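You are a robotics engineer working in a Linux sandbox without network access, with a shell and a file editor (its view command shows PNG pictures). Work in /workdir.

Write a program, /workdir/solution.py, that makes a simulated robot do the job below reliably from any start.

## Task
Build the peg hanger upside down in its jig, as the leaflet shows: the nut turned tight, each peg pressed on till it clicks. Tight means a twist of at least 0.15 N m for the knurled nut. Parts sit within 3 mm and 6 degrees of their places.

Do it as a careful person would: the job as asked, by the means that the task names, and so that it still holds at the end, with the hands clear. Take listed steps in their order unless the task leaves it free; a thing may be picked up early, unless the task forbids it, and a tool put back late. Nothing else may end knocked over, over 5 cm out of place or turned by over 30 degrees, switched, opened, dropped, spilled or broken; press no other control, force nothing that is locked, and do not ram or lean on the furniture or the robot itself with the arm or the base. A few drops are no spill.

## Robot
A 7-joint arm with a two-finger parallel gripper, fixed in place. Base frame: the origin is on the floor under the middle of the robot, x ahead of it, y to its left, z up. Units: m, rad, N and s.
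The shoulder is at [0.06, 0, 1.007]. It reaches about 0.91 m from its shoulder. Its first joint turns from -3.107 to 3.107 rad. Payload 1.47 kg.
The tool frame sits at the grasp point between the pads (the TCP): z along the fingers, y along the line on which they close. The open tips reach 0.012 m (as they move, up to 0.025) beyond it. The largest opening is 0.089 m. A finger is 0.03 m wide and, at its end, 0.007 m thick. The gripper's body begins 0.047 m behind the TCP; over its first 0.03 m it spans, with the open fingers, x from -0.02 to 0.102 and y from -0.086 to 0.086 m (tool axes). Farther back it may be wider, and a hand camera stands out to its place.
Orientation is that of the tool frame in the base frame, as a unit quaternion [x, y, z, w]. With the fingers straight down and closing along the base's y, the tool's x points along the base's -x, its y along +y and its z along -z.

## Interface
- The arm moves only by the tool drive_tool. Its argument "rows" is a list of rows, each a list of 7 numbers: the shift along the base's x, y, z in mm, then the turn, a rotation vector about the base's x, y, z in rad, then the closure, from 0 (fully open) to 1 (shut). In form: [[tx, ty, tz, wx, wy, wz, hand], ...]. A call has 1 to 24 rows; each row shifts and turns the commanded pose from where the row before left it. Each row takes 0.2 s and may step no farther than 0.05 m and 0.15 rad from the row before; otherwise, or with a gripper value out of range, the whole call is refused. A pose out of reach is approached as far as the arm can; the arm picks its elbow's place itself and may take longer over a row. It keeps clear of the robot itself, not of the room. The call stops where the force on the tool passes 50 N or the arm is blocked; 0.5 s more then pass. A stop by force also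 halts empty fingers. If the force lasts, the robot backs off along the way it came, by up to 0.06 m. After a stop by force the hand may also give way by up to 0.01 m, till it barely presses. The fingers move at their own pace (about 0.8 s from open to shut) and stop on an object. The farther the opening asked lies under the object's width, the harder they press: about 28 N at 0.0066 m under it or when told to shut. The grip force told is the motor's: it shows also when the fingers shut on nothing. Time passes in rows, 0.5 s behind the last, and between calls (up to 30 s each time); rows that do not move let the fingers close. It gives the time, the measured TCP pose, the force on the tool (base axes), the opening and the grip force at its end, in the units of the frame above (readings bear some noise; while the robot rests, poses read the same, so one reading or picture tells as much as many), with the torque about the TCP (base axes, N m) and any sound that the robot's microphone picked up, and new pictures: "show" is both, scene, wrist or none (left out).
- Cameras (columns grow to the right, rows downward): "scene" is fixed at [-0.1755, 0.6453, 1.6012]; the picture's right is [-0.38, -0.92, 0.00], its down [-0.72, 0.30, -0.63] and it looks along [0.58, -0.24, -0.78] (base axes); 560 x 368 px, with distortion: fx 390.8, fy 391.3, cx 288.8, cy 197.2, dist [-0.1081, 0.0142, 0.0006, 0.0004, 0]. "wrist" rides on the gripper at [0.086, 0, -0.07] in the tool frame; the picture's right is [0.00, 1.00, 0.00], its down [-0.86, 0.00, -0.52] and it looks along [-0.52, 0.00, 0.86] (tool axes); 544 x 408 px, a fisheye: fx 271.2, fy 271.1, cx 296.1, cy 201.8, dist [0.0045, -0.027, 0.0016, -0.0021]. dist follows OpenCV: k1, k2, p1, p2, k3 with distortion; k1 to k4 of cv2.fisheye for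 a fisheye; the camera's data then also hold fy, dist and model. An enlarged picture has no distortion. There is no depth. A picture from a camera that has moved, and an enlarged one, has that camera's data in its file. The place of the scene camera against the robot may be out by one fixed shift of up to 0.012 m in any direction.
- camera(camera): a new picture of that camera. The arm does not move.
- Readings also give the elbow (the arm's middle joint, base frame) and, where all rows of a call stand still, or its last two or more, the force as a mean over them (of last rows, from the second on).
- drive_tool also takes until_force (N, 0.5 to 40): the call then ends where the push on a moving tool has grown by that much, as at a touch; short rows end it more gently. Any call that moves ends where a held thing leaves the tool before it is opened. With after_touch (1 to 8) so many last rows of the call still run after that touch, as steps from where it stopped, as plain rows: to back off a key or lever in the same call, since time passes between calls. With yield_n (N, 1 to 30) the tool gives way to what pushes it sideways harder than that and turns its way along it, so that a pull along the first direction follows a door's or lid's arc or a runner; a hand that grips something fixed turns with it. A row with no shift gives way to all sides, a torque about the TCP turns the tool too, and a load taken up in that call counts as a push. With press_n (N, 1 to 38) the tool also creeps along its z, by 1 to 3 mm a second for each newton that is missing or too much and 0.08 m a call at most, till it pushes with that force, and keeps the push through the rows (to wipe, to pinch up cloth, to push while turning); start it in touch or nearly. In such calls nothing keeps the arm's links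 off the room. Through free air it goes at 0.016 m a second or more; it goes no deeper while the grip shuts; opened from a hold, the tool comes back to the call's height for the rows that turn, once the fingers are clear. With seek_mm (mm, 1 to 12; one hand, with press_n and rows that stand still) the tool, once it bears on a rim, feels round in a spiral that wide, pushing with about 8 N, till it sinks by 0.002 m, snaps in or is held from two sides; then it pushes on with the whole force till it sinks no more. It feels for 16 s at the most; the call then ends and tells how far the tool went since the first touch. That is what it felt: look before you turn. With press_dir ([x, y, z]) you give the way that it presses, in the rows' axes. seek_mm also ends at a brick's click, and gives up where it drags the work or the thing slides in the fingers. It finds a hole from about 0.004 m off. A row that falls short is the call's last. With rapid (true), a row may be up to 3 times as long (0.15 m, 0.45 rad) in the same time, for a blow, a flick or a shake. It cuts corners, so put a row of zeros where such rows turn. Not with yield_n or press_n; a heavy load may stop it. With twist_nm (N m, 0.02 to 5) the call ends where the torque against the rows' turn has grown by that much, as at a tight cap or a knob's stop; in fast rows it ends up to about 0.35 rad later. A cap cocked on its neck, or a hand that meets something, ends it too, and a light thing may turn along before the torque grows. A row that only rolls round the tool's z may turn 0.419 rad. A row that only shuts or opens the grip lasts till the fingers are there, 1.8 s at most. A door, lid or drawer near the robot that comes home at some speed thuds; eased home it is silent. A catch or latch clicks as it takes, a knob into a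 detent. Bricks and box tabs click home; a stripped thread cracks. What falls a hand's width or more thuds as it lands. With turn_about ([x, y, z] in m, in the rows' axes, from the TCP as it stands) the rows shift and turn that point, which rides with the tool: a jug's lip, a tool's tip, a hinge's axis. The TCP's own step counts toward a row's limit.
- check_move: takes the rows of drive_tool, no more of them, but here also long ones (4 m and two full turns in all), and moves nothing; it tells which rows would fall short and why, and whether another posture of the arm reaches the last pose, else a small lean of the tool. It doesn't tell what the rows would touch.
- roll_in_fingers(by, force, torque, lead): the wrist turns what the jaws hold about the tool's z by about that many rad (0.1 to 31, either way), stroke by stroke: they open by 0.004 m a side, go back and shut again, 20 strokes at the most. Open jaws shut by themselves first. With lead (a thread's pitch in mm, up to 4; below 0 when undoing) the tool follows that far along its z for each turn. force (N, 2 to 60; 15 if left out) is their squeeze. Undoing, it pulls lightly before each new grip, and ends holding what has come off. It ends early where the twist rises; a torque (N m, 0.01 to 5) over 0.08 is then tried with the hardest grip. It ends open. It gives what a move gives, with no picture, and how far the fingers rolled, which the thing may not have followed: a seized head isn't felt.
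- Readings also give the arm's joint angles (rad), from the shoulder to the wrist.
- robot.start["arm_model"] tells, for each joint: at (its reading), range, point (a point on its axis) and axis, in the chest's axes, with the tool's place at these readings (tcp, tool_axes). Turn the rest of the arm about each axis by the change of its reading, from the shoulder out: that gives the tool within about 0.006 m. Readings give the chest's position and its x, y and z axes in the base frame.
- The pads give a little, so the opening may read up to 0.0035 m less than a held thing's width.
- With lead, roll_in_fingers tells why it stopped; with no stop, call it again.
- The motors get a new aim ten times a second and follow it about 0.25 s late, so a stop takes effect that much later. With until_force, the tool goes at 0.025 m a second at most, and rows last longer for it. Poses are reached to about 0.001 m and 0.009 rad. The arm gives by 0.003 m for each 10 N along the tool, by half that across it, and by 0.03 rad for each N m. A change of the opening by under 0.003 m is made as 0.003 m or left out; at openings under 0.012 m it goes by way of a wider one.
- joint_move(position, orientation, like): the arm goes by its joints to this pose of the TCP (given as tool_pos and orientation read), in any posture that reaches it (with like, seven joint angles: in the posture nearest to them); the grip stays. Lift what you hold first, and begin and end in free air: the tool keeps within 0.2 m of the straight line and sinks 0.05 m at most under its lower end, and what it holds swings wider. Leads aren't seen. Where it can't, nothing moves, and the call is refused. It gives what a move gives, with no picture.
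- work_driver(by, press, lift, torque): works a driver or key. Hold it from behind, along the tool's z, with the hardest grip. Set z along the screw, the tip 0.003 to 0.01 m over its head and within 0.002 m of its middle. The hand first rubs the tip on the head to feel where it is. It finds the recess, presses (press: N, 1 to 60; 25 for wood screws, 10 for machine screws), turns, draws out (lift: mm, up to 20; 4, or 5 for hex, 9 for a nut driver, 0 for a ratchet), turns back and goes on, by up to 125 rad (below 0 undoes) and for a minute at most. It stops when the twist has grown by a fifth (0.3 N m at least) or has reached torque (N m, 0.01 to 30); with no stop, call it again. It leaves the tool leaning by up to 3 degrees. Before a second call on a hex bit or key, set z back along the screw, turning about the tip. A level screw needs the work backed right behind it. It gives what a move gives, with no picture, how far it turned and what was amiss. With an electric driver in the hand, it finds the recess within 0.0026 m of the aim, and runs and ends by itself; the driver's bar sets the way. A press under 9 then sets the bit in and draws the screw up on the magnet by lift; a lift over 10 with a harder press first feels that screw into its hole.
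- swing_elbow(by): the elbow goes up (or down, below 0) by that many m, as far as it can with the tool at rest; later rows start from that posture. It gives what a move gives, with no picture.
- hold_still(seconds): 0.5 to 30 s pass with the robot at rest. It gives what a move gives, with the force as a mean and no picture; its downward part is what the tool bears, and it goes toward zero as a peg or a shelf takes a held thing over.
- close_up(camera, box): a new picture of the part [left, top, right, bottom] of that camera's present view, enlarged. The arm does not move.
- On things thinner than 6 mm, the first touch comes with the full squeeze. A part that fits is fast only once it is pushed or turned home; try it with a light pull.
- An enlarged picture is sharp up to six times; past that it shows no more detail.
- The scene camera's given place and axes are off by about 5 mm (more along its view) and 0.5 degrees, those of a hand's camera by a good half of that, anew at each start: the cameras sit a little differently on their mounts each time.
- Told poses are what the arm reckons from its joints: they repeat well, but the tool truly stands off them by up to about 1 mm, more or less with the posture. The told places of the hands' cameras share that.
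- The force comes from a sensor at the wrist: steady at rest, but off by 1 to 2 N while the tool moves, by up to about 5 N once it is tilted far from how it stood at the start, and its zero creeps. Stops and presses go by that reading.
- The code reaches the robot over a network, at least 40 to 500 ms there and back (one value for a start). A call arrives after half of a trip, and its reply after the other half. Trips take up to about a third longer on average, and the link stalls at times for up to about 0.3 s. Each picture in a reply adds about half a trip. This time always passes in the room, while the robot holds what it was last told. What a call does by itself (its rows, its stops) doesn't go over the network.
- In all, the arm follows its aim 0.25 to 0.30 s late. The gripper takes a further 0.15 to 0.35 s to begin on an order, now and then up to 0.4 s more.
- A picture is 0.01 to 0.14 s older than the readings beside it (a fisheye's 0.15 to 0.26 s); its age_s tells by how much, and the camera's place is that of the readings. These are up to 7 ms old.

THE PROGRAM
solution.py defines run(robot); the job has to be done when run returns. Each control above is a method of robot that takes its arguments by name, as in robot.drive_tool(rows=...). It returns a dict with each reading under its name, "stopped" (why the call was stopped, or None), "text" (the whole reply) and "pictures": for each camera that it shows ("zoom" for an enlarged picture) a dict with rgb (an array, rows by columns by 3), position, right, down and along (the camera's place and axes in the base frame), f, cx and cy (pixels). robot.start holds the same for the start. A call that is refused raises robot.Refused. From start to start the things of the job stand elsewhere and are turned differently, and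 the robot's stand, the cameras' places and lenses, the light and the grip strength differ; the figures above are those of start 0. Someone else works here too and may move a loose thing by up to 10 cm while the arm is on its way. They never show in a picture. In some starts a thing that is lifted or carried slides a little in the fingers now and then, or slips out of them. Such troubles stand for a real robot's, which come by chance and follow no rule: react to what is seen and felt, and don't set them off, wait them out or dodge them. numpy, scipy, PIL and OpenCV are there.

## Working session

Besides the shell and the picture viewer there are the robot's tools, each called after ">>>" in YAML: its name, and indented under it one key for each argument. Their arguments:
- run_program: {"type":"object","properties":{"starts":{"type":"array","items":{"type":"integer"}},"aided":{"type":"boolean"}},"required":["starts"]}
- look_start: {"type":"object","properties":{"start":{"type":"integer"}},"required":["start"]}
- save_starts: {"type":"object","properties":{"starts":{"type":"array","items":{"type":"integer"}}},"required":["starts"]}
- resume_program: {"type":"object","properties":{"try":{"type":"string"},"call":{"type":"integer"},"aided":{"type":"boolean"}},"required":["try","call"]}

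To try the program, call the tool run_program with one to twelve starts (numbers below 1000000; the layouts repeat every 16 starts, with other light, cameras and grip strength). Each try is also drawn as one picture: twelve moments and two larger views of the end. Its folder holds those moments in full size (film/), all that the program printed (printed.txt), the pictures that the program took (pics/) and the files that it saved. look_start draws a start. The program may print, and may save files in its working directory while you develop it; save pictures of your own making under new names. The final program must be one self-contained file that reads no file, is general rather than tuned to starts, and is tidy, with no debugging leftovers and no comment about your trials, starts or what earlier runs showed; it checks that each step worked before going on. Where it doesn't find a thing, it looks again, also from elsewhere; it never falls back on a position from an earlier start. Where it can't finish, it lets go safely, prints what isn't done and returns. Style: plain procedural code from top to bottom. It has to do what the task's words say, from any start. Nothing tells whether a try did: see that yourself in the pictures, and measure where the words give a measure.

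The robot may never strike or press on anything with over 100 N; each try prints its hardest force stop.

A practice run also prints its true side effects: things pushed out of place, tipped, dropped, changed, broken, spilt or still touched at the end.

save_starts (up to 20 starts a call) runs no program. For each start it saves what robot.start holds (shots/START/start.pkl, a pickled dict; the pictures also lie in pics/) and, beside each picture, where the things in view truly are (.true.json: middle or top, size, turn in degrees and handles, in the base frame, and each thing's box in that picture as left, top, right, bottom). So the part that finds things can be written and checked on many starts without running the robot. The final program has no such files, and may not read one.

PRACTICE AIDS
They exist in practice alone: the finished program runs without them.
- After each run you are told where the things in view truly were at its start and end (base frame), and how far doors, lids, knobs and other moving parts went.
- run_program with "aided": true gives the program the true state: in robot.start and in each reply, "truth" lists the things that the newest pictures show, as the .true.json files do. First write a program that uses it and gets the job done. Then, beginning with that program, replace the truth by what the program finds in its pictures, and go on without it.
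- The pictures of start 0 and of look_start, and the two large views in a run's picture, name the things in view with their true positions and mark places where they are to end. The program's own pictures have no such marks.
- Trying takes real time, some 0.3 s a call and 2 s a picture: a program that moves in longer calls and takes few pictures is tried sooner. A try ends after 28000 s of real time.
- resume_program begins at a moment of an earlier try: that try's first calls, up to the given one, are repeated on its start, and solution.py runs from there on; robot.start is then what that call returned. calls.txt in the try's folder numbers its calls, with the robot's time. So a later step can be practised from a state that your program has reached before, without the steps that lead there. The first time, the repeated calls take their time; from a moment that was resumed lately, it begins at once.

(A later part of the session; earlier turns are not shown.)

```bash
cd /workdir; ls; ls dev; wc -l dev/p*.py; cat dev/build.sh; diff good_023.py dev_023/final.py && echo same
```

```text
__pycache__
dev
dev_009
dev_010
dev_011
dev_012
dev_015
dev_018
dev_023
good_023.py
pics
runs
shots
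solution.py
start0
build.sh
col.py
dims.py
fw.py
lg.sh
lib0.py
measure.py
mont.py
ortho.py
p0_dbg.py
p1_geom.py
p2_see.py
p3_move.py
p4_job.py
press.py
rv.py
state.json
sub.py
t_board.py
t_cast.py
t_det.py
t_det2.py
t_fp.py
t_hold.py
t_look.py
t_plan.py
t_plan2.py
t_plan3.py
t_plan4.py
t_s.py
t_stray.py
t_stray2.py
   61 dev/p0_dbg.py
  321 dev/p1_geom.py
  411 dev/p2_see.py
  146 dev/p3_move.py
  631 dev/p4_job.py
   21 dev/press.py
 1591 total
#!/bin/bash
# build.sh [final]
cd /workdir
if [ "$1" = final ]; then cat dev/p1_geom.py dev/p2_see.py dev/p3_move.py dev/p4_job.py | grep -v '#DBG' > solution.py
else cat dev/p1_geom.py dev/p0_dbg.py dev/p2_see.py dev/p3_move.py dev/p4_job.py > solution.py; fi
python3 -m py_compile solution.py && wc -l solution.py
same
```

```bash
cd /workdir; cat dev/p1_geom.py; cat dev/p2_see.py
```

```text
"""Build the peg hanger upside down in its jig: hub, eight arms, clamp disc, nut, eight pegs.

Parts are found by colour and then measured by fitting their edges to enlarged wrist pictures.
Lengths are in mm, angles in rad, and a pose is a 4 x 4 matrix.
"""
import re
from itertools import product
from types import SimpleNamespace

import cv2
import numpy as np
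from numpy.linalg import inv, norm
from scipy.optimize import least_squares
from scipy.spatial.transform import Rotation

# The robot.
SHOULDER = np.array([60.0, 0.0, 1007.0])
FULL_OPENING = 89.0
TIP = 25.0                      # nearly shut fingers end this far beyond the TCP
WRIST = 247.0                   # the wrist's bend lies this far behind the TCP
LENS = np.array([86.0, 0.0, -70.0])
STEEPEST = 1.0                  # the most that the hand may lean for a grip
BEND = 0.28                     # how far the arm bends outward for each mm that it gives under a press
REST = (0, 0, 0, 0, 0, 0)       # a row that stands still
OPPONENTS = np.float32([[1 / 3, 1, 1], [1 / 3, 0, -2], [1 / 3, -1, 1]])     # from red, green and blue

# The kit. A part's origin lies under it; the hook's is on its flange and an arm's under its eye.
PARTS = {'hub': 1, 'arm': 8, 'disc': 1, 'nut': 1, 'peg': 8}
BOARD_SIZE = (730.0, 300.0, 18.0)
LEAFLET_FOOT = 180.0            # beyond the board's middle
LEAFLET_WIDTH = 460.0
FLANGE_HEIGHT = 58.0            # over the board
STEM_TOP = 45.0                 # over the flange
RING_RADII = (109.0, 138.0)
PIN_RADIUS = 26.0
HUB_FLOOR = 4.1
ARM_LENGTH = 99.1
ARM_HEIGHT = 13.5
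ARM_SWEEP = np.radians(15.0)    # from a slot's direction to the line from eye to stud
THREAD_PITCH = 1.25
NUT_SEAT = 35.0                 # over the flange
NUT_TORQUE = 0.25               # N m

S = SimpleNamespace()           # what is known of the robot and the work


class Setback(Exception):
    """A step went wrong and may be tried again."""


class GiveUp(Exception):
    """The job cannot be finished."""


# ---------------------------------------------------------------- poses

def pose(place=(0, 0, 0), turn=(0, 0, 0)):
    T = np.eye(4)
    T[:3, :3] = Rotation.from_rotvec(turn).as_matrix()
    T[:3, 3] = place
    return T


def level(place, yaw=0.0):
    return pose(place, (0, 0, yaw))


def apply(T, points):
    return np.asarray(points, float) @ T[:3, :3].T + T[:3, 3]


def offset(T):
    return np.r_[T[:3, 3], Rotation.from_matrix(T[:3, :3]).as_rotvec()]


def raised(T, by):
    return pose((0, 0, by)) @ T


def wrap(angle, period=2 * np.pi):
    return (angle + period / 2) % period - period / 2


def yaw_of(T):
    return np.arctan2(T[1, 0], T[0, 0])


def tilt_of(T):
    return np.arccos(np.clip(T[2, 2], -1, 1))


def along(angle):
    return np.array([np.cos(angle), np.sin(angle), 0.0])


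def hand_pose(place, heading, lean=(0, 0, 0)):
    """The fingers point down and the camera's side faces `heading`; then the hand leans."""
    return pose(place, lean) @ level((0, 0, 0), heading) @ np.diag([1.0, -1, -1, 1])


def slant_of(hand):
    return np.pi - tilt_of(hand)


def hand_angles(T):
    """The heading and the lean of a hand pose."""
    axis = np.cross((0, 0, -1), T[:3, 2])
    lean = axis / (norm(axis) + 1e-12) * slant_of(T)
    return yaw_of(pose(turn=-lean) @ T), lean


def bearing(place):
    return np.arctan2(place[1] - SHOULDER[1], place[0] - SHOULDER[0])


def is_near(place, others, distance):
    """How many of some places lie within a distance of this one."""
    return sum(norm((place - other)[:2]) < distance for other in others)


def stretch(T):
    """How far the arm has to stretch, from shoulder to wrist, for a hand at T."""
    to_wrist = apply(T, (0, 0, -WRIST)) - SHOULDER
    axial = to_wrist @ T[:3, 2]
    return np.hypot(axial, norm(to_wrist - axial * T[:3, 2]) - 76)


def within_reach(T):
    return stretch(T) < 632


# ---------------------------------------------------------------- shapes

def lathe(profile, at=(0, 0), sides=24):
    """Rings of a turned solid from its (radius, height) profile."""
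    a = np.arange(sides) * 2 * np.pi / sides
    return np.array([np.c_[at[0] + r * np.cos(a), at[1] + r * np.sin(a), np.full(sides, z)]
                     for r, z in profile])


def stack(levels):
    """Rings of a solid with rectangular sections (x from, x to, y from, y to, z), lowest first."""
    return np.array([[(x1, y0, z), (x1, y1, z), (x0, y1, z), (x0, y0, z)]
                     for x0, x1, y0, y1, z in levels], float)


def inside(quads, normals, points):
    """Which points lie within some solids, by the faces that a ray from each point crosses."""
    ray = np.array([0.137, 0.291, 0.947])
    depth = np.zeros(len(points))
    for quad, normal in zip(quads, normals):
        way = np.sign(round(normal @ ray, 6))
        sides = way * np.cross(np.roll(quad, -1, 0) - quad, ray)
        within = (points @ sides.T - (sides * quad).sum(1) <= 1e-9).all(1)
        depth += way * (within & (way * (quad[0] - points) @ normal > 0))
    return depth > 0.5


def shape(solids, spacing=1.0):
    """The faces of some solids, and points along the edges that lie on their outside."""
    faces, edges = [], []
    for V in solids:
        hollow = np.allclose(V[0], V[-1])
        if hollow:
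            V = np.concatenate([V, V[1:2]])
        else:
            V = np.concatenate([[V[0] * 0 + V[0].mean(0)], V, [V[-1] * 0 + V[-1].mean(0)]])
        W = np.roll(V, -1, 1)
        q = np.stack([V[:-1], W[:-1], W[1:], V[1:]], 2)
        n = np.cross(q[:, :, 2] - q[:, :, 0], q[:, :, 3] - q[:, :, 1])
        n /= norm(n, axis=2, keepdims=True) + 1e-12
        faces.append((q[int(hollow):].reshape(-1, 4, 3), n[int(hollow):].reshape(-1, 3)))
        for edge in ((V[1:-1], W[1:-1], n[:-1], n[1:]), (V[:-1], V[1:], np.roll(n, 1, 1), n)):
            edges.append([x.reshape(-1, 3) for x in edge])
    quads, normals = map(np.concatenate, zip(*faces))
    a, b, n1, n2 = map(np.concatenate, zip(*edges))
    length = norm(b - a, axis=1)
    count = np.maximum(1, np.round(length / spacing)).astype(int)
    count *= (length > 0.2) & ((n1 * n2).sum(1) < 0.9999)
    e = np.repeat(np.arange(len(a)), count)
    share = np.concatenate([(np.arange(c) + 0.5) / c for c in count if c])
    points = a[e] + share[:, None] * (b - a)[e]
    probes = np.vstack([points + 0.3 * n1[e] - 0.05 * n2[e], points + 0.3 * n2[e] - 0.05 * n1[e]])
    outer = ~inside(quads, normals, probes).reshape(2, -1).any(0)
    e = e[outer]
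    return SimpleNamespace(quads=quads, normals=normals, points=points[outer], n1=n1[e], n2=n2[e],
                           tangents=(b - a)[e] / length[e, None])


def arm_line(x):
    """The middle of an arm's top at these distances along the line from eye to stud."""
    s = np.asarray(x, float) / ARM_LENGTH
    bow = s * (1 - s) * np.polyval([5.5, -4.4, 3.9, 38.7], 2 * s - 1)
    return np.stack([s * ARM_LENGTH, -bow, 0 * s + ARM_HEIGHT], -1)


def hook_solids():
    return [lathe([(20.1, -0.5), (20.1, 0)], sides=48),
            stack([(-5, 5, -5, 5, -0.2), (-5, 5, -5, 5, 20.1), (-3.5, 3.5, -3.5, 3.5, 21.6)]),
            lathe([(4, 20), (4, 42.4), (3, 44.8)])]


def ring_solids():
    """The jig's ring, on which the arms' ends rest, in the hook's frame."""
    (inner, outer), top = RING_RADII, HUB_FLOOR
    return [lathe([(inner, top - 6), (outer, top - 6), (outer, top), (inner, top), (inner, top - 6)], sides=48)]


def hub_solids():
    boss = lathe([(1, 0.1), (13.05, 0.1), (13.05, 32.5), (1, 32.5), (1, 0.1)], sides=32)
    bore = boss[[0, 3, 4], :, :2]
    boss[[0, 3, 4], :, :2] = bore * 5.3 / np.abs(bore).max(2, keepdims=True)
    wall = []
    for z, gap, inner in ((1, 4.25, 34.4), (11.3, 4.25, 34.4), (13, 5.55, 34.9)):
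        end = np.pi / 8 - np.arcsin(gap / 42.0)
        y = (inner * np.sin(np.pi / 8) - gap) / np.cos(np.pi / 8)
        wall.append([42.0 * along(a) + (0, 0, z) for a in np.linspace(-end, end, 7)]
                    + [(inner, y, z), (inner, -y, z)])
    solids = [lathe([(12, 0), (42.0, 0), (42.0, 3.45), (12, 3.45), (12, 0)], sides=64), boss]
    for a in np.arange(8) * np.pi / 4:
        solids.append(lathe([(2.75, 1), (2.75, 14), (1.9, 15.2)], PIN_RADIUS * along(a), 16))
        solids.append(apply(level((0, 0, 0), a + np.pi / 8), wall))
    return solids


def arm_solids():
    x = np.linspace(4, ARM_LENGTH - 4, 24)
    side = np.cross((0, 0, 1), arm_line(x + 0.1) - arm_line(x - 0.1))
    side *= 4.0 / norm(side, axis=1, keepdims=True)
    top, drop = arm_line(x), (0, 0, ARM_HEIGHT)
    return [np.stack([top - side - drop, top + side - drop, top + side, top - side], 1),
            lathe([(2.9, 0), (7.5, 0), (7.5, 13.5), (2.9, 13.5), (2.9, 0)]),
            lathe([(7, 0), (7, 13.5), (2.8, 13.5), (2.8, 20.9), (1.95, 22)], (ARM_LENGTH, 0))]


def disc_solids():
    return [lathe([(13.25, 1.7), (42, 1.7), (42, 2.4), (17.5, 2.4), (17.5, 16.9), (13.25, 16.9),
                   (13.25, 1.7)], sides=48)]


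def nut_solids():
    knurl = lathe([(16.5, 0), (16.5, 12.6)], sides=32)
    knurl[:, 1::2, :2] *= 0.955
    return [knurl, lathe([(15.7, 1), (15.7, 13.2), (14.1, 15.6)], sides=32)]


def peg_solids():
    jaw = stack([(x0, x1, -5.97, 5.97, z) for x0, x1, z in (
        (8.55, 11.4, 14.2), (4.05, 8.7, 35.7), (0.2, 8.7, 36.2), (0.2, 8.1, 52.5), (0.2, 6.0, 67.3),
        (3.25, 3.35, 70.15))])
    return [jaw, jaw * (-1, -1, 1), lathe([(6.85, 0), (6.85, 8.3), (1.75, 10.7), (1.75, 35.7)])]


def finger_solids(opening):
    """A hull round the fingers and their links, in the tool's frame."""
    y = opening / 2
    tip = TIP + 1 - 13 * (opening / FULL_OPENING) ** 3
    solids = [stack([(-x, x, y - 0.8, y + out, -70), (-x, x, y - 0.8, y + out, tip - back)])
              for x, out, back in ((16.5, 8.5, 0), (16.5, 15, 11), (21, 30, 34))]
    return solids + [s * (-1, -1, 1) for s in solids] + [stack([(-20, 45, -70, 70, -90), (-20, 45, -70, 70, -45)])]


def circle(radius, z, count=12):
    return lathe([(radius, z)], sides=count)[0]


def grip(tips, width, usual=False):
    """The fingertips' pose in a part's frame and its width there. Only the usual grips serve for building."""
    return SimpleNamespace(tips=tips, width=width, opening=width + 16, usual=usual)


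def grips_on(kind):
    """The ways to grip a part, a usual one first. Long parts may be taken across any of some sections, also aslant."""
    if kind == 'arm':
        sections = [(level(arm_line(x) / (1, 1, 2), np.arctan2(*(arm_line(x - 15) - arm_line(x + 15))[1::-1])),
                     (9.0, 13.5), 4) for x in (38, 52, 68)] + [(pose((0, 0, ARM_HEIGHT / 2)), (15.0, 13.5), 2)]
        usual = [hand_pose((38, -8.5, 2.5), yaw_of(sections[0][0]))]
    elif kind == 'peg':
        sections = [(pose((0, 0, z), (0, np.pi / 2, 0)), (12.0, 19.0), 4) for z in (50, 37, 62)]
        usual = [hand_pose((0, 0, 36), heading) for heading in (0, np.pi)]
    else:                                                   # on a hub, no finger may come down between pin and boss
        z, width, count = {'hub': (17.5, 26.0, 8), 'disc': (5.0, 35.0, 16), 'nut': (2.5, 32.5, 16)}[kind]
        return [grip(hand_pose((0, 0, z), 2 * np.pi * k / count), width, True) for k in range(count)]
    others = product(sections, range(4), (0, np.pi), np.arange(-4, 5) * 0.3)
    return [grip(tips, sections[0][1][0], True) for tips in usual] + [
        grip(section @ pose(turn=(side * np.pi / 2, 0, 0)) @ hand_pose((0, 0, 0), heading, (0, pitch, 0))
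             @ pose((0, 0, depth)), widths[side % 2]) for (section, widths, depth), side, heading, pitch in others]


def rests_of(kind):
    """The ways in which a part may be let go on level ground, the most nearly upright first."""
    if kind == 'peg':
        return [pose()] + [pose(turn=(0, np.pi / 2 + slope, 0)) @ level((0, 0, 0), side * np.pi / 2)
                           for side, slope in enumerate((0.086, 0.013) * 2)]
    if kind == 'arm':
        return [pose(turn=(roll, 0, 0)) for roll in sorted(np.arange(-62, 63) * 0.05, key=abs)]
    return [pose()] + [pose(turn=0.45 * along(a)) for a in np.arange(16) * np.pi / 8]


def make_kit():
    """Each part's shape, grips and colour, and points that show that colour (on) or do not (off)."""
    x = np.linspace(0, ARM_LENGTH, 12)
    beside = [arm_line(x) + (0, y, -5) for y in (-13, 13)]
    ends = [(-16, 0, 8), (ARM_LENGTH + 16, 0, 8)] * 2
    table = {
        'hook': (hook_solids(), 'grey', circle(14, 0), circle(27, 0), np.pi / 2),
        'ring': (ring_solids(), 'wood', circle(np.mean(RING_RADII), HUB_FLOOR, 72), circle(150, 0), np.pi / 8),
        'hub': (hub_solids(), 'grey', np.vstack([circle(36, 8), circle(20, 8)]), circle(49, 6), np.pi / 2),
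        'arm': (arm_solids(), 'grey', arm_line(x), np.vstack(beside + [ends]), 2 * np.pi),
        'disc': (disc_solids(), 'teal', circle(37, 2), circle(47, 2), np.pi / 8),
        'nut': (nut_solids(), 'grey', circle(11, 12), circle(23, 8), np.pi / 8),
        'peg': (peg_solids(), 'pink', np.vstack([circle(4, z, 4) for z in (4, 45, 56, 66)]),
                np.array([(0, 0, -14), (0, 0, 88)], float), np.pi)}
    kit = {}
    for kind, (solids, colour, on, off, period) in table.items():
        kit[kind] = shape(solids)
        vars(kit[kind]).update(colour=colour, on=on, off=off, period=period,
                               middle=(on.min(0) + on.max(0)) / 2, grips=grips_on(kind) if kind in PARTS else [])
    return kit


# ---------------------------------------------------------------- pictures

def camera_pose(picture):
    T = np.eye(4)
    T[:3] = np.c_[picture['right'], picture['down'], picture['along'], 1000 * picture['position']]
    return T


def view_of(picture):
    """A picture with its camera. `image` holds brightness, redness and pinkness, all logarithmic."""
    rgb = cv2.GaussianBlur(picture['rgb'].astype(np.float32), (0, 0), 0.9) + 12
    return SimpleNamespace(rgb=rgb, image=np.log(rgb) @ OPPONENTS, f=picture['f'], camera=camera_pose(picture),
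                           centre=np.array([picture['cx'], picture['cy']]), dist=picture.get('dist', (0, 0)),
                           slopes=None)


def photograph(place, radius):
    """An enlarged wrist picture of all within `radius` of a place."""
    lens = S.robot.start['pictures']['wrist']
    x, y, z = apply(inv(S.tool @ S.mount @ S.lens), place)
    off = np.hypot(x, y) + 1e-9
    middle = np.array([x, y]) / off * np.arctan2(off, z) * lens['f'] + (lens['cx'], lens['cy'])
    half = max(lens['f'] * np.arctan(radius / np.hypot(off, z)), 40)
    size = np.array(lens['rgb'].shape[1::-1])
    middle = np.clip(middle, 20, size - 20)
    box = np.r_[np.maximum(middle - half, 0), np.minimum(middle + half, size)]
    view = view_of(S.robot.close_up(camera='wrist', box=[int(v) for v in box])['pictures']['zoom'])
    view.tool, view.told = S.tool, inv(S.tool) @ view.camera
    view.camera = view.tool @ S.mount @ view.told
    view.fingers = (shape(finger_solids(S.opening), 50), view.tool)
    dbg_view(view)  #DBG
< truncated lines 353-441 >
...                     for a in np.arange(8) * np.pi / 8]
    points, way = outline(view, model, T, others)
    if len(points) < 20:
        return T, -1.0
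    thin = len(points) // 200 + 1
    points, way = apply(inv(frame) @ T, points[::thin]), way[::thin]
    lever = np.percentile(norm(points, axis=1), 80)
    spans = np.multiply(ranges, (1, 1, 1, lever, lever, lever))
    pitch = 0.7
    while np.prod(2 * np.ceil(spans / pitch) + 1) > 5000:
        pitch *= 1.1
    axes = [np.linspace(-r, r, 2 * int(n) + 1) for r, n in zip(ranges, np.ceil(spans / pitch))]
    grid = np.stack(np.meshgrid(*axes), -1).reshape(-1, 6)
    turns = Rotation.from_rotvec(grid[:, 3:]).as_matrix().transpose(0, 2, 1)
    blur = max(0.5, 0.5 * pitch * view.f / norm(apply(frame, points.mean(0)) - view.camera[:3, 3]))
    bins = np.round(np.arctan2(way[:, 1], way[:, 0]) / (np.pi / 8)).astype(int) % 8
    score = 0
    for b in set(bins):
        contrast = cv2.GaussianBlur(view.slopes[b] - 0.7 * view.slopes[(b + 4) % 8], (0, 0), blur)
        score += sample(contrast, pixels(view, apply(frame, points[bins == b] @ turns + grid[:, None, :3]))).sum(1)
    best = grid[score.argmax()]
    return frame @ pose(best[:3], best[3:]) @ inv(frame) @ T, score.max() / len(points)


def refine(views, kind, T, guess, give, others, frame, reach):
    """Move a pose onto the edges that lie within `reach` mm of it in some pictures."""
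    stiffness = np.diag(1 / np.square(give))
    for step, reach in enumerate(np.maximum(reach * np.array([1, 0.75, 0.62, 0.5, 0.35, 0.25, 0.2]), 0.6)):
        if step in (0, 3):
            outlines = [outline(view, S.kit[kind], T, others) for view in views]
        hold, pull = stiffness, -stiffness @ offset(inv(frame) @ T @ inv(guess) @ frame)
        shares = []
        for view, (points, way) in zip(views, outlines):
            if len(points) < 20:
                continue
            planes, gaps, clear = match_edges(view, T, points, way, reach)
            grain = max(0.25, norm(middle_of(kind, T) - view.camera[:3, 3]) / view.f)
            weights = clear / (1 + (gaps / max(0.35 * reach, grain)) ** 2) * 40 / len(points) / grain ** 2
            normals = planes @ (inv(view.camera) @ frame)[:3, :3]
            J = np.c_[normals, np.cross(apply(inv(frame) @ T, points), normals)]
            hold, pull = hold + J.T * weights @ J, pull + J.T @ (weights * gaps)
            shares.append(np.mean(np.minimum(2 * clear, 1) * (np.abs(gaps) < 1.2 * grain)))
        d = np.linalg.solve(hold, pull)
        T = frame @ pose(d[:3], d[3:]) @ inv(frame) @ T
    if len(views) == 1 and shares: dbg_fit(view, kind, guess, T, shares[0], points, clear, gaps, others)  #DBG
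    return T, sum(shares) / max(len(shares), min(len(views), 2))


def fit(view, kind, guess, give, others=(), search=None, frame=None):
    """Fit a part to a picture. `give` says how far it may lie off the guess along and about the axes of
    `frame`, or its own. Gives the pose and the share of its visible edges that the picture bears out."""
    frame = guess @ pose(S.kit[kind].middle) if frame is None else frame
    T = guess if search is None else snap(view, S.kit[kind], guess, others, search, frame)[0]
    return refine([view], kind, T, guess, give, others, frame, 1.6)


def colour_score(view, mask, model, poses):
    """How well a colour mask agrees with a part at each of these poses, from -1 to 1."""
    on, off = (sample(mask, pixels(view, p @ poses[:, :3, :3].transpose(0, 2, 1) + poses[:, None, :3, 3]),
                      outside).mean(1) for p, outside in ((model.on, 0.0), (model.off, 0.5)))
    return on - (0.25 if model.colour == 'pink' else 1) * off


def patch(centre, radius):
    """A level grid of places round a centre."""
    axis = np.arange(-radius, radius + 1, 2.0)
    return np.stack(np.meshgrid(axis, axis, [0]), -1).reshape(-1, 3) + centre


def candidates(view, kind, places):
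    """Poses at which the colours suggest a part that stands over one of the places."""
    model = S.kit[kind]
    mask = colour_mask(view, model.colour)
    poses = []
    for yaw in np.arange(0, 2 * np.pi, 0.07) if kind == 'arm' else [0.0]:
        T = level((0, 0, 0), yaw) @ pose(-model.middle * (1, 1, 0))
        keep = places
        for point in model.on[[0, -1, len(model.on) // 2]]:
            keep = keep[sample(mask, pixels(view, keep + apply(T, point))) > 0.3]
        poses.append(np.tile(T, (len(keep), 1, 1)))
        poses[-1][:, :3, 3] += keep
    poses = np.concatenate(poses)
    batches = np.array_split(poses, len(poses) // 20000 + 1)
    scores = np.concatenate([colour_score(view, mask, model, batch) for batch in batches])
    middles = poses[:, :3, :3] @ model.middle + poses[:, :3, 3]
    found = []
    while scores.max(initial=0) > 0.55 and len(found) < 16:
        near = norm(middles - middles[scores.argmax()], axis=1) < 16
        ties = np.flatnonzero(near & (scores > scores.max() - 0.02))
        found.append(poses[ties[norm(middles[ties] - middles[ties].mean(0), axis=1).argmin()]])
        scores[near] = 0
    return found


def standing_fit(view, kind, guess, others=()):
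    """Fit a part that stands upright within 6 mm of the guess, from several starting poses."""
    model = S.kit[kind]
    if kind == 'arm':
        ranges, shifts = (2, 6, 0, 0, 0, 0.13), [pose((x, 0, 0)) for x in (-4, 0, 4)]
    elif kind == 'disc':
        ranges, shifts = (6, 6, 0, 0, 0, 0), [pose()]
    else:
        ranges, shifts = (6, 6, 0, 0, 0, 0.16), [level((0, 0, 0), a) for a in np.arange(0, model.period, 0.32)]
    starts = [snap(view, model, guess @ shift, others, ranges, guess @ pose(model.middle)) for shift in shifts]
    T, share = surest(fit(view, kind, start, (3, 3, 0.3, 0.002, 0.002, ranges[5] + 1e-3), others)
                      for start, _ in sorted(starts, key=lambda result: -result[1])[:3])
    return squared_up(view, kind, T), share


def surest(results):
    return max(results, key=lambda result: result[1])


def squared_up(view, kind, T):
    """A hub looks alike every eighth of a turn but for its bore: take the turn that suits the bore."""
    if kind != 'hub':
        return T
    return max((T, T @ level((0, 0, 0), np.pi / 4)), key=lambda U: bore_match(view, U))


def bore_match(view, T):
    """How well the rim of a hub's square bore shows in a picture."""
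    points, way = outline(view, S.kit['hub'], T, ())
    rim = (np.abs(points[:, :2]).max(1) < 6) & (points[:, 2] > 32)
    if not rim.any():
        return 0.0
    _, gaps, clear = match_edges(view, T, points[rim], way[rim], 0.6)
    return np.mean(clear * np.exp(-(gaps / 0.4) ** 2))


def shows_colour(view, kind, T):
    return colour_score(view, colour_mask(view, S.kit[kind].colour), S.kit[kind], T[None])[0]


def behind_work(view, place):
    """Whether the camera sees a place past something that is already built."""
    eye = view.camera[:3, 3]
    sight = (place - eye) / norm(place - eye)
    return any(norm(np.cross(apply(T, S.kit[kind].on) - eye, sight), axis=1).min() < 14 for kind, T in S.built)


def ground(places):
    """The height of the board, or of the table beside it, under some places."""
    on_board = (np.abs(apply(inv(S.board), places)[..., :2]) < np.array(BOARD_SIZE[:2]) / 2).all(-1)
    return S.board[2, 3] - BOARD_SIZE[2] * ~on_board


def off_leaflet(places):
    u, v, _ = apply(inv(S.board), places).T
    return (v < LEAFLET_FOOT) | (np.abs(u) > LEAFLET_WIDTH / 2)


def detect(view, kind, centre, radius):
    """The loose parts of a kind that stand on the board or the table within `radius` of a centre."""
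    places = patch(centre, radius)
    places[:, 2] = ground(places)
    guesses = candidates(view, kind, places[off_leaflet(places)])
    fits = [standing_fit(view, kind, guess) for guess in guesses if not behind_work(view, middle_of(kind, guess))]
    found, taken = [], np.full((1, 3), np.inf)
    for T, share in sorted(fits, key=lambda result: -result[1]):
        body = apply(T, S.kit[kind].on)
        apart = norm(body[:, None] - taken, axis=2).min() > 8
        dbg('      cand', kind, middle_of(kind, T), np.degrees(yaw_of(T)), share, shows_colour(view, kind, T))  #DBG
        if apart and share > 0.55 and share + shows_colour(view, kind, T) > 1.42:
            found.append(T)
            taken = np.vstack([taken, body])
    return found


def things_near(place, distance):
    """The shapes and poses of the known things that reach to within a distance of a place."""
    return [(S.kit[kind], T) for kind, T in S.built + S.loose if is_near(place, apply(T, S.kit[kind].on), distance)]


def covered(view, margin, colour=None):
    """The pixels within `margin` of the fingers or of the known things, all or those of one colour."""
    things = [(S.kit[kind], T) for kind, T in S.built + S.loose if colour in (None, S.kit[kind].colour)]
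    cover = np.zeros(view.image.shape[:2], np.uint8)
    for model, T in [view.fingers] + things:
        for quad in pixels(view, apply(T, model.quads)):
            cv2.fillConvexPoly(cover, quad.round().astype(np.int32), 1)
    return cv2.distanceTransform(1 - cover, cv2.DIST_L2, 3) <= margin


def stray_spots(view, kind):
    """Places on and round the board that show a kind's colour where no known part explains it."""
    eye, colour = view.camera[:3, 3], S.kit[kind].colour
    scale = (eye[2] - S.board[2, 3]) / view.f
    mask = (colour_mask(view, colour) > 0.5) & ~covered(view, 5 / scale, colour)
    mask = cv2.morphologyEx(mask.astype(np.uint8), cv2.MORPH_OPEN, np.ones((5, 5), np.uint8))
    _, _, stats, centres = cv2.connectedComponentsWithStats(mask)
    rays = np.c_[(centres - view.centre) / view.f, np.ones(len(centres))] @ view.camera[:3, :3].T
    places = eye + rays * (S.board[2, 3] + 25 - eye[2]) / rays[:, 2:]
    area = stats[:, cv2.CC_STAT_AREA] * scale ** 2
    u, v, _ = apply(inv(S.board), places).T
    likely = (area > 200) & (area < 12000) & (np.abs(u) < 460) & (v > -190) & (v < 250) & off_leaflet(places)
    dbg('      spots', [(*apply(inv(S.board), a)[:2].round().tolist(), round(c)) for a, c in zip(places[likely], area[likely])])  #DBG
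    return places[likely]


def colour_gaps(views, colour, places):
    """How far places lie off a colour, summed over some pictures. What known parts hide is half believed."""
    gaps = np.clip(ground(places) - places[..., 2] - 1, 0, 10)
    for view in views:
        scale = norm(places.reshape(-1, 3).mean(0) - view.camera[:3, 3]) / view.f
        blank = (colour_mask(view, colour) < 0.5).astype(np.uint8)
        gap = np.minimum(scale * cv2.distanceTransform(blank, cv2.DIST_L2, 3), 6)
        gap[covered(view, 2 / scale) & (gap > 1) | covered(view, 2 / scale, colour)] = 1
        gaps += sample(gap, pixels(view, places), 2.0)
    return gaps


def stray_guesses(views, kind, centre):
    """Unlike poses at which a part keeps within its colour in all pictures and fills it, best first.
    They are found by letting random poses climb."""
    random, model = np.random.default_rng(0), S.kit[kind]
    corner, cell, size = np.r_[centre[:2] - 100, S.board[2, 3] - 24], 2, np.array([101, 101, 80])
    voxels = corner + cell * np.indices(size).transpose(1, 2, 3, 0)
    gaps = colour_gaps(views, model.colour, voxels)
    core = voxels[gaps == 0]
    if len(core) < 30:
        return []
    targets = random.choice(core, 36)
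    sights = targets - np.resize([view.camera[:3, 3] for view in views], targets.shape)
    across = np.linalg.svd(sights[:, None])[2][:, 1:].reshape(-1, 3)            # two normals to each line of sight
    points = model.points[::len(model.points) // 50]
    pivot = points[norm(points - points.mean(0), axis=1).argmin()]

    def misfit(poses):
        world = (points - pivot) @ Rotation.from_quat(poses[:, 3:]).as_matrix().transpose(0, 2, 1) + poses[:, None, :3]
        cells = np.clip(np.round((world - corner) / cell).astype(int), 0, size - 1)
        off = np.square(world @ across.T - (across * targets.repeat(2, 0)).sum(1))
        unfilled = np.sqrt((off[..., ::2] + off[..., 1::2]).min(1))
        return gaps[tuple(cells.T)].mean(0) + 0.5 * np.clip(unfilled - 4, 0, 15).mean(1)

    poses = np.c_[random.choice(core, 30000), Rotation.random(30000, random).as_quat()]
    poses = poses[np.concatenate([misfit(batch) for batch in np.split(poses, 60)]).argsort()[:400]]
    cost = misfit(poses)
    for spread in np.geomspace(1, 0.15, 200):
        moved = poses + spread * random.normal(0, (3, 3, 3, 0.12, 0.12, 0.12, 0.12), poses.shape)
        new_cost = misfit(moved)
        poses, cost = np.where((new_cost < cost)[:, None], moved, poses), np.minimum(new_cost, cost)
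    guesses, bodies = [], np.full((1, *points.shape), np.inf)
    for found in poses[cost.argsort()]:
        T = pose(found[:3], Rotation.from_quat(found[3:]).as_rotvec()) @ pose(-pivot)
        if norm(bodies - apply(T, points), axis=2).mean(1).min() > 3:
            guesses.append(T)
            bodies = np.vstack([bodies, [apply(T, points)]])
    DBG.last = (guesses, cost[cost.argsort()])  #DBG
    return guesses


def stray_pose(views, kind, centre):
    """The pose of a part that lies anyhow near a centre, from pictures of several sides, and its share."""
    def settle(T, reach):
        return refine(views, kind, T, T, (8, 8, 8, 0.5, 0.5, 0.5), others, T @ pose(S.kit[kind].middle), reach)

    others = things_near(centre, 110)
    fits = [settle(settle(T, 3)[0], 1.6) for T in stray_guesses(views, kind, centre)[:30]]
    DBG.fits = fits  #DBG
    best = [T for T, _ in sorted(fits, key=lambda result: -result[1])[:4]]
    shares = [np.mean([fit(view, kind, T, (1, 1, 1, 0.01, 0.01, 0.01), others)[1] for view in views]) for T in best]
    return surest([(None, 0.0), *zip(best, shares)])


def middle_of(kind, T):
    return apply(T, S.kit[kind].middle)


def board_in_scene(picture):
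    """The level pose of the wooden board's middle, from the scene camera."""
    view = view_of(picture)
    wood = 2 * colour_mask(view, 'wood') - 1
    cell = 10
    axis = np.arange(-1200, 1201, cell)
    x, y = np.meshgrid(*[np.arange(-480, 481, cell)] * 2)
    grid = np.stack(np.meshgrid(axis, axis), -1)
    near = norm(grid - SHOULDER[:2], axis=2) < 850
    best = (-np.inf, None)
    for z in SHOULDER[2] - np.arange(150, 400, 25):
        chart = sample(wood, pixels(view, np.dstack([grid, np.full(near.shape, z)])))
        for yaw in np.arange(0, np.pi, 0.05):
            out = np.maximum(np.abs(x * np.cos(yaw) + y * np.sin(yaw)) - BOARD_SIZE[0] / 2,
                             np.abs(y * np.cos(yaw) - x * np.sin(yaw)) - BOARD_SIZE[1] / 2)
            edge, beyond = (out < 0) & (out > -30), (out > 10) & (out < 50)
            kernel = edge / edge.sum() - beyond / beyond.sum()
            score = np.where(near, cv2.filter2D(chart, -1, kernel, borderType=cv2.BORDER_CONSTANT), -1)
            if score.max() > best[0]:
                best = (score.max(), level((*grid.reshape(-1, 2)[score.argmax()], z), yaw))
    return best[1]
```

```bash
cd /workdir; sed -n 18,125p dev/p2_see.py
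```

```text
    """An enlarged wrist picture of all within `radius` of a place."""
    lens = S.robot.start['pictures']['wrist']
    x, y, z = apply(inv(S.tool @ S.mount @ S.lens), place)
    off = np.hypot(x, y) + 1e-9
    middle = np.array([x, y]) / off * np.arctan2(off, z) * lens['f'] + (lens['cx'], lens['cy'])
    half = max(lens['f'] * np.arctan(radius / np.hypot(off, z)), 40)
    size = np.array(lens['rgb'].shape[1::-1])
    middle = np.clip(middle, 20, size - 20)
    box = np.r_[np.maximum(middle - half, 0), np.minimum(middle + half, size)]
    view = view_of(S.robot.close_up(camera='wrist', box=[int(v) for v in box])['pictures']['zoom'])
    view.tool, view.told = S.tool, inv(S.tool) @ view.camera
    view.camera = view.tool @ S.mount @ view.told
    view.fingers = (shape(finger_solids(S.opening), 50), view.tool)
    dbg_view(view)  #DBG
    return view


def pixels(view, points):
    C = apply(inv(view.camera), points)
    xy = C[..., :2] / np.maximum(C[..., 2:], 1)
    r2 = np.minimum((xy ** 2).sum(-1, keepdims=True), 4)
    return view.centre + view.f * xy * (1 + view.dist[0] * r2 + view.dist[1] * r2 ** 2)


def sample(image, uv, outside=0.0):
    flat = uv.reshape(-1, 2).astype(np.float32)
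    rows = np.resize(flat, (len(flat) // 1000 + 1, 1000, 2))
    values = cv2.remap(image, rows, None, cv2.INTER_LINEAR, borderValue=outside)
    return values.reshape(-1, *image.shape[2:])[:len(flat)].reshape(uv.shape[:-1] + image.shape[2:])


def colour_mask(view, colour):
    """How much each pixel shows a colour, judged against the wood in the same picture."""
    _, red, pink = cv2.GaussianBlur(view.image, (0, 0), 1).transpose(2, 0, 1)
    wooden = (red > 0.22) & (red < 1.0) & (np.abs(pink + 0.15) < 0.2)
    wood = np.median(red[wooden]) if wooden.mean() > 0.03 else 0.55
    margin = {'wood': np.minimum(0.25 - np.abs(red - wood), 0.2 - np.abs(pink + 0.15)),
              'grey': np.minimum(np.minimum(wood - 0.3 - red, red + 0.6), 2 * (0.2 - np.abs(pink))),
              'teal': wood - 1.05 - red,
              'pink': pink - 0.3}[colour]
    return np.clip(0.5 + margin / 0.15, 0, 1).astype(np.float32)


# ---------------------------------------------------------------- fitting shapes to pictures

def hidden(model, T, eye, points):
    """Which points the model at T hides from the eye."""
    eye, points = apply(inv(T), eye), apply(inv(T), points)
    quads, rays = model.quads - eye, points - eye
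    height = (model.normals * quads[:, 0]).sum(1)
    quads, normals, height = quads[height < 0], model.normals[height < 0], height[height < 0]
    hit = rays @ normals.T * (1 - 0.8 / norm(rays, axis=1))[:, None] < height
    for k in range(4):
        hit &= rays @ np.cross(quads[:, k], quads[:, (k + 1) % 4]).T <= 1e-9
    return hit.any(1)


def outline(view, model, T, others):
    """The model's edge points that the camera should see, and their directions in the picture."""
    eye = view.camera[:3, 3]
    rays = model.points - apply(inv(T), eye)
    front1, front2 = (rays * model.n1).sum(1) < 0, (rays * model.n2).sum(1) < 0
    crease = (model.n1 * model.n2).sum(1) < 0.82
    uv = pixels(view, apply(T, model.points))
    framed = (uv > 4).all(1) & (uv < np.array(view.image.shape[1::-1]) - 5).all(1)
    k = np.flatnonzero(framed & ((front1 != front2) | (crease & front1)))
    for other, at in [view.fingers, (model, T), *others]:
        k = k[~hidden(other, at, eye, apply(T, model.points[k]))]
    way = pixels(view, apply(T, model.points[k] + 0.1 * model.tangents[k])) - uv[k]
    return model.points[k], way / (norm(way, axis=1, keepdims=True) + 1e-9)


def match_edges(view, T, points, way, reach):
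    """Search `reach` mm across each edge. Gives the planes of sight through what was found
    (normals in the camera's frame), how far off that lay, and how clear it was."""
    world = apply(T, points)
    uv, across = pixels(view, world), way[:, ::-1] * (1, -1)
    scale = apply(inv(view.camera), world)[:, 2] / view.f
    span = max(3, round(reach / np.median(scale)))
    steps = np.arange(-span - 2, span + 2.1, 0.5)
    line = uv[:, None] + steps[:, None] * across[:, None]
    line = np.clip(line, 2, np.array(view.image.shape[1::-1]) - 3)
    profile = sum(sample(view.rgb, line + t * way[:, None]) for t in (-2, 0, 2))
    profile = profile / profile.mean(1, keepdims=True) @ (OPPONENTS * (1, 1.5, 0.9))
    rise = norm(profile[:, 4:] - profile[:, :-4], axis=2)
    steps, mid = steps[3:-3], rise[:, 1:-1]
    merit = ((mid >= rise[:, :-2]) & (mid > rise[:, 2:])) * np.minimum(mid, 0.15) ** 0.7 \
        * (1 + 0.3 * np.minimum(mid, 1)) * np.exp(-0.5 * (steps / (0.6 * span)) ** 2)
    i, j = np.arange(len(uv)), merit.argmax(1)
    a, b, c = rise[i, j], rise[i, j + 1], rise[i, j + 2]
    shift = steps[j] + np.clip(0.25 * (a - c) / np.minimum(a - 2 * b + c, -1e-6), -0.5, 0.5)
    clear = np.clip((b - 0.02) / 0.08, 0, 1) * (merit.max(1) > 0)
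    found = (uv + shift[:, None] * across - view.centre) / view.f
    return np.c_[across, -(across * found).sum(1)], shift * scale, clear


def snap(view, model, T, others, ranges, frame):
    """The pose that lies best on the picture's edges, on a grid of shifts and turns in a frame's axes."""
    if view.slopes is None:
        gx, gy = (cv2.Sobel(view.image, cv2.CV_32F, *d, scale=1 / 8) * np.float32((1, 1.5, 0.9))
                  for d in ((1, 0), (0, 1)))
        view.slopes = [np.minimum(norm(gy * np.float32(np.cos(a)) - gx * np.float32(np.sin(a)), axis=2), 0.05)
                       for a in np.arange(8) * np.pi / 8]
    points, way = outline(view, model, T, others)
    if len(points) < 20:
        return T, -1.0
    thin = len(points) // 200 + 1
    points, way = apply(inv(frame) @ T, points[::thin]), way[::thin]
```

```bash
cd /workdir; cat dev/p3_move.py; cat dev/t_cast.py; cat dev/p0_dbg.py
```

```text
# ---------------------------------------------------------------- moving

def note(reply):
    """Take in the readings of a reply."""
    S.tool = pose(1000 * np.array(reply['tool_pos']), Rotation.from_quat(reply['orientation']).as_rotvec())
    S.opening = 1000 * reply['grip_width']
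    S.swivel, S.roll = reply['joint angles'][2], -reply['joint angles'][6]
    S.clicked |= bool(re.search('heard:.*(snap|click)', reply['text']))
    S.force = np.array(reply['ft_force'])
    S.reply = reply  #DBG
    dbg_reply(reply)  #DBG
    return reply['stopped']


def rows_between(start, goal, heading, step):
    """Rows from one hand pose to another, the way round that the last joint allows."""
    lean, (new_heading, new_lean) = hand_angles(start)[1], hand_angles(goal)
    turn = wrap(new_heading - heading)
    twist = heading + turn - bearing(goal[:3, 3])
    if abs(twist) > np.pi + (0.3 if abs(turn) < 0.4 else 0):
        turn -= np.sign(twist) * 2 * np.pi
    shift = goal[:3, 3] - start[:3, 3]
    count = int(max(norm(shift) / step, (abs(turn) + norm(new_lean - lean)) / 0.14)) + 1
    path = [hand_pose((0, 0, 0), heading + s * turn, lean + s * (new_lean - lean))[:3, :3]
            for s in np.linspace(0, 1, count + 1)]
    rows = [[*shift / count, *Rotation.from_matrix(b @ a.T).as_rotvec()] for a, b in zip(path, path[1:])]
    return rows, heading + turn


def drive(rows, **how):
    """Run rows with the present grip. Gives the reason if they were stopped."""
    for first in range(0, len(rows), 24):
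        batch = [[float(v) for v in (*row, S.closure)] for row in rows[first:first + 24]]
        stopped = note(S.robot.drive_tool(rows=batch, **how))
        if S.held is not None and (S.opening < 3 or 'left the tool' in str(stopped)):
            S.aim, S.doubt, S.held = S.tool, (S.tool @ S.held)[:3, 3], None
            raise Setback(f'the {S.kind} slipped out of the fingers')
        if stopped:
            return stopped
    return None


def move(*goals, step=45.0):
    """Drive the hand through poses in free air."""
    heading = bearing(S.aim[:3, 3]) + S.roll
    heading += wrap(hand_angles(S.aim)[0] - heading)
    rows = []
    for start, goal in zip((S.aim, *goals), goals):
        more, heading = rows_between(start, goal, heading, step)
        rows += more
    if norm(rows[-1][:3]) > 4 or norm(rows[-1][3:]) > 0.02:
        rows.append(REST)
    stopped = drive(rows)
    if not stopped and norm((S.tool - goals[-1])[:3, 3]) > 2.5:
        stopped = drive([REST] * 4)
    miss = S.tool[:3, 3] - goals[-1][:3, 3]
    S.aim = S.tool if stopped or norm(miss) > 2.5 else pose(0.25 * miss) @ goals[-1]
    if norm(miss) > 2.5: dbg('   MISS', miss, stopped)  #DBG
    if stopped or norm(miss) > 8:
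        S.stuck += 1
        raise Setback(f'the arm did not get there ({stopped or "it fell short"})')


def untangle():
    """Lift the hand well clear and take the joints back to their usual posture."""
    S.stuck = 0
    high, out = S.skyline + 170, bearing(S.tool[:3, 3])
    drive([[*(-10 * along(out) + (0, 0, 30)), 0, 0, 0]] * int(max(1, (high - S.tool[2, 3]) / 30)))
    S.aim = S.tool
    goal = hand_pose(SHOULDER * (1, 1, 0) + 420 * along(out) + (0, 0, high), out)
    note(S.robot.joint_move(position=(goal[:3, 3] / 1000).tolist(), like=[float(out), 0.1, 0, 1.8, 0, 1.2, 0],
                            orientation=Rotation.from_matrix(goal[:3, :3]).as_quat().tolist()))
    S.aim = S.tool
    dbg('   UNTANGLED', S.reply['joint angles'], S.tool[:3, 3] - goal[:3, 3])  #DBG


def feel(shift, force, step):
    """Shift the hand until it meets a force. Gives whether it did."""
    shift = np.asarray(shift, float)
    count = min(24, int(norm(shift) / step) + 1)
    stopped = drive([[*shift / count, 0, 0, 0]] * count, until_force=force)
    if stopped:
        shift = shift * (shift @ (S.tool - S.aim)[:3, 3]) / (shift @ shift)
    S.aim = S.tool if stopped and 'measured' in stopped else pose(shift) @ S.aim
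    return bool(stopped)


def nudge(shift):
    """Shift the hand's aim a little, whatever is in the way."""
    S.aim = S.tool if drive([[*shift, 0, 0, 0]]) else pose(shift) @ S.aim


def seek(force):
    """Feel round on a rim until the held part drops in."""
    drive([REST] * 3, press_n=force, seek_mm=3)
    S.aim = S.tool
    dbg('   SEEK', S.reply['text'].split('chest axes')[1][50:])  #DBG


def set_opening(opening):
    S.closure = float(np.clip(1 - opening / FULL_OPENING, 0, 1))
    drive([REST])


def overhead(hand):
    """A hand pose, raised if need be until the hand and its load pass over everything on the board."""
    hang = TIP + 3
    if S.held is not None:
        hang = max(hang, apply(S.held, S.kit[S.kind].points)[:, 2].max())
    return pulled_in(raised(hand, max(0, S.skyline + hang + 16 - hand[2, 3])))


def travel(goal, opening=None):
    """Go up, across, and down to the goal."""
    if opening is not None:
        S.closure = 1 - opening / FULL_OPENING
    move(*[overhead(T) for T in (S.aim, goal) if overhead(T)[2, 3] > T[2, 3] + 1], goal)


def line_up(goal):
    """Go to a pose and trim it until the held part stands plumb over its place."""
    trim = np.zeros(3)
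    for _ in range(3):
        move(pose(trim) @ goal)
        miss = ((goal - S.tool) @ S.held)[:3, 3] * (1, 1, 0)
        dbg('   line_up miss', miss)  #DBG
        if norm(miss) < 0.6:
            break
        trim += 0.55 * miss


def let_go(rise, wider=14, step=15):
    """Open a little and draw the fingers off what they held."""
    S.held = None
    set_opening(S.opening + wider)
    move(S.aim @ pose((0, 0, -rise)), step=step)


def pulled_in(hand):
    """A hand pose, brought nearer to the robot if it is out of reach."""
    for _ in range(60):
        if not within_reach(hand):
            hand = pose(-5 * along(bearing(hand[:3, 3]))) @ hand
    return hand


import sys; sys.path.insert(0,'/workdir/dev')
from rv import *
g=load(0); S=g['S']
globals().update({k:v for k,v in g.items() if k not in globals()})
def true_board(s):
    th=json.load(open(f'/workdir/shots/{s}/pics/000_scene.true.json'))['things']+json.load(open(f'/workdir/shots/{s}/pics/000_wrist.true.json'))['things']
    for name,uv in (('slotted hub',(222,102)),('clamp disc',(320,102)),('hanger hook',(0,0)),('knurled nut',(272,18))):
        for t in th:
            if t['name']==name:
                a=np.radians(t['yaw']); return level((*(1000*np.array(t['centre'][:2])),761),a)@pose((-uv[0],-uv[1],0))
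def fish(pic,P):
    C=apply(inv(camera_pose(pic)),P); r=np.hypot(C[:,0],C[:,1]); th=np.arctan2(r,C[:,2]); k=pic['dist']
    return np.c_[pic['cx'],pic['cy']]+C[:,:2]/r[:,None]*(pic['f']*th*(1+k[0]*th**2+k[1]*th**4))[:,None]
if __name__=='__main__':
  for s in sorted(int(d.split('/')[-1]) for d in glob.glob('/workdir/shots/*'))[int(sys.argv[1])::int(sys.argv[2])]:
    st=pickle.load(open(f'/workdir/shots/{s}/start.pkl','rb')); B=true_board(s)
    P=apply(B,[(u,v,0) for u in range(-180,181,10) for v in range(-140,141,10)])
    sc,wr=st['pictures']['scene'],st['pictures']['wrist']
    v=view_of(sc); cs=np.median(sample(v.image,pixels(v,P)),0)
    w=view_of(wr); cw=sample(w.image,fish(wr,P)); cw=np.median(cw[cw[:,0]>3.6],0)
    T=board_in_scene(sc); d=offset(inv(B)@level(T[:3,3],yaw_of(B)+wrap(yaw_of(T)-yaw_of(B),np.pi)))
    print(s,'scene',*cs.round(2),'wrist',*cw.round(2),'err',*d[:3].round(),round(np.degrees(d[5]),1),flush=True)
# ---- development aids
import os, time, pickle
SHORT = False
RESUME = None
np.set_printoptions(precision=2, suppress=True, linewidth=200)
DBG = SimpleNamespace(n=0, k=0, t0=time.time(), views=[], calls=0, quiet=False)
def dbg(*a):
    if DBG.quiet:
        if DBG.quiet == 2: print(*[round(float(x), 2) if isinstance(x, (float, np.floating)) else x for x in a])
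        return
    with open('log.txt', 'a') as f:
        print(f'[{S.reply["time_s"]:6.1f}|v{DBG.n}]' if hasattr(S, 'reply') else '', *[round(float(x), 2) if isinstance(x, (float, np.floating)) else x for x in a], flush=True, file=f)
def dbg_reply(r):
    extra = r['text'].split('chest axes')[1].split('\n', 1)[1:]
    extra = [l for l in ''.join(extra).split('\n') if l and 'as much as was asked' not in l and 'stops so far' not in l]
    extra += [l for l in r['text'].split('\n') if l.startswith('heard') and l not in extra]
    if extra: dbg('  REPLY', extra, r['ft_force'])
    q = r['joint angles']
    with open('joints.txt', 'a') as f: print(r['time_s'], *q, *r['tool_pos'], r['elbow'][2], file=f)
def dbg_view(view):
    DBG.n += 1; view.n = DBG.n
    os.makedirs('dbg', exist_ok=True)
    meta = {k: getattr(view, k) for k in ('f', 'centre', 'camera', 'dist', 'tool', 'told', 'n')}
    meta.update(opening=S.opening, time=S.reply['time_s'], state={k: v for k, v in vars(S).items() if k not in ('robot', 'kit', 'reply')})
    pickle.dump(meta, open(f'dbg/v{DBG.n:03d}.pkl', 'wb'))
def dbg_fit(view, kind, guess, T, share, points, clear, gaps, others):
    if DBG.quiet or not hasattr(view, 'n'): return
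    with open('dbg/fits.pkl', 'ab') as f:
        pickle.dump(dict(n=view.n, kind=kind, guess=guess, T=T, share=share, uv=pixels(view, apply(T, points)).astype(np.float32), ok=(clear > .3) & (np.abs(gaps) < .35)), f)
def dbg_trouble():
    try: S.robot.camera(camera='wrist')
    except Exception as e: print(e)
def dbg_drop(kind, where):
    if S.tries: return
    rng = np.random.default_rng(int(S.reply['time_s'] * 1000))
    S.misses = []
    pick(kind)
    move(overhead(S.aim))
    side = -1 if kind == 'arm' else 1
    place = apply(S.board, (side * rng.uniform(*((110, 150) if where else (240, 290))), rng.uniform(*((-70, 70) if where else (-70, -50))), 0)); h = bearing(place) + rng.uniform(-1.5, 1.5)
    lean = rng.uniform(0, .3) * along(rng.uniform(0, 6.3)) + (kind == 'arm') * rng.choice([-1, 1]) * rng.uniform(.4, .8) * along(h)
    travel(overhead(hand_pose(place, h, lean)))
    S.held = None
    set_opening(50)
    move(raised(S.aim, 20))
    S.doubt = place
    dbg('DROPPED', kind, apply(inv(S.board), place))
def dbg_steps(steps):
    named = {s[0]: s for s in steps}
    return steps[:3] + [named[f'arm {k}'] for k in (1, 5, 3, 7)] + [('drop', dbg_drop, 'arm', 0), named['arm 2'], ('drop', dbg_drop, 'arm', 0), named['arm 6'], ('drop', dbg_drop, 'arm', 1), named['arm 4']]


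def dbg_resume(steps):
    run, n, first, extra, count = RESUME[min(RESUME, key=lambda t: abs(t - S.reply['time_s']))]
    st = pickle.load(open(f'/workdir/runs/{run}/dbg/v{n:03d}.pkl', 'rb'))['state']
    for k in ('tool', 'aim', 'opening', 'roll', 'swivel', 'force', 'lens'): st.pop(k, None)
    vars(S).update(st); exec(extra)
    if S.held is not None: S.closure = 1.0
    return steps[[s[0] for s in steps].index(first):][:count]
```

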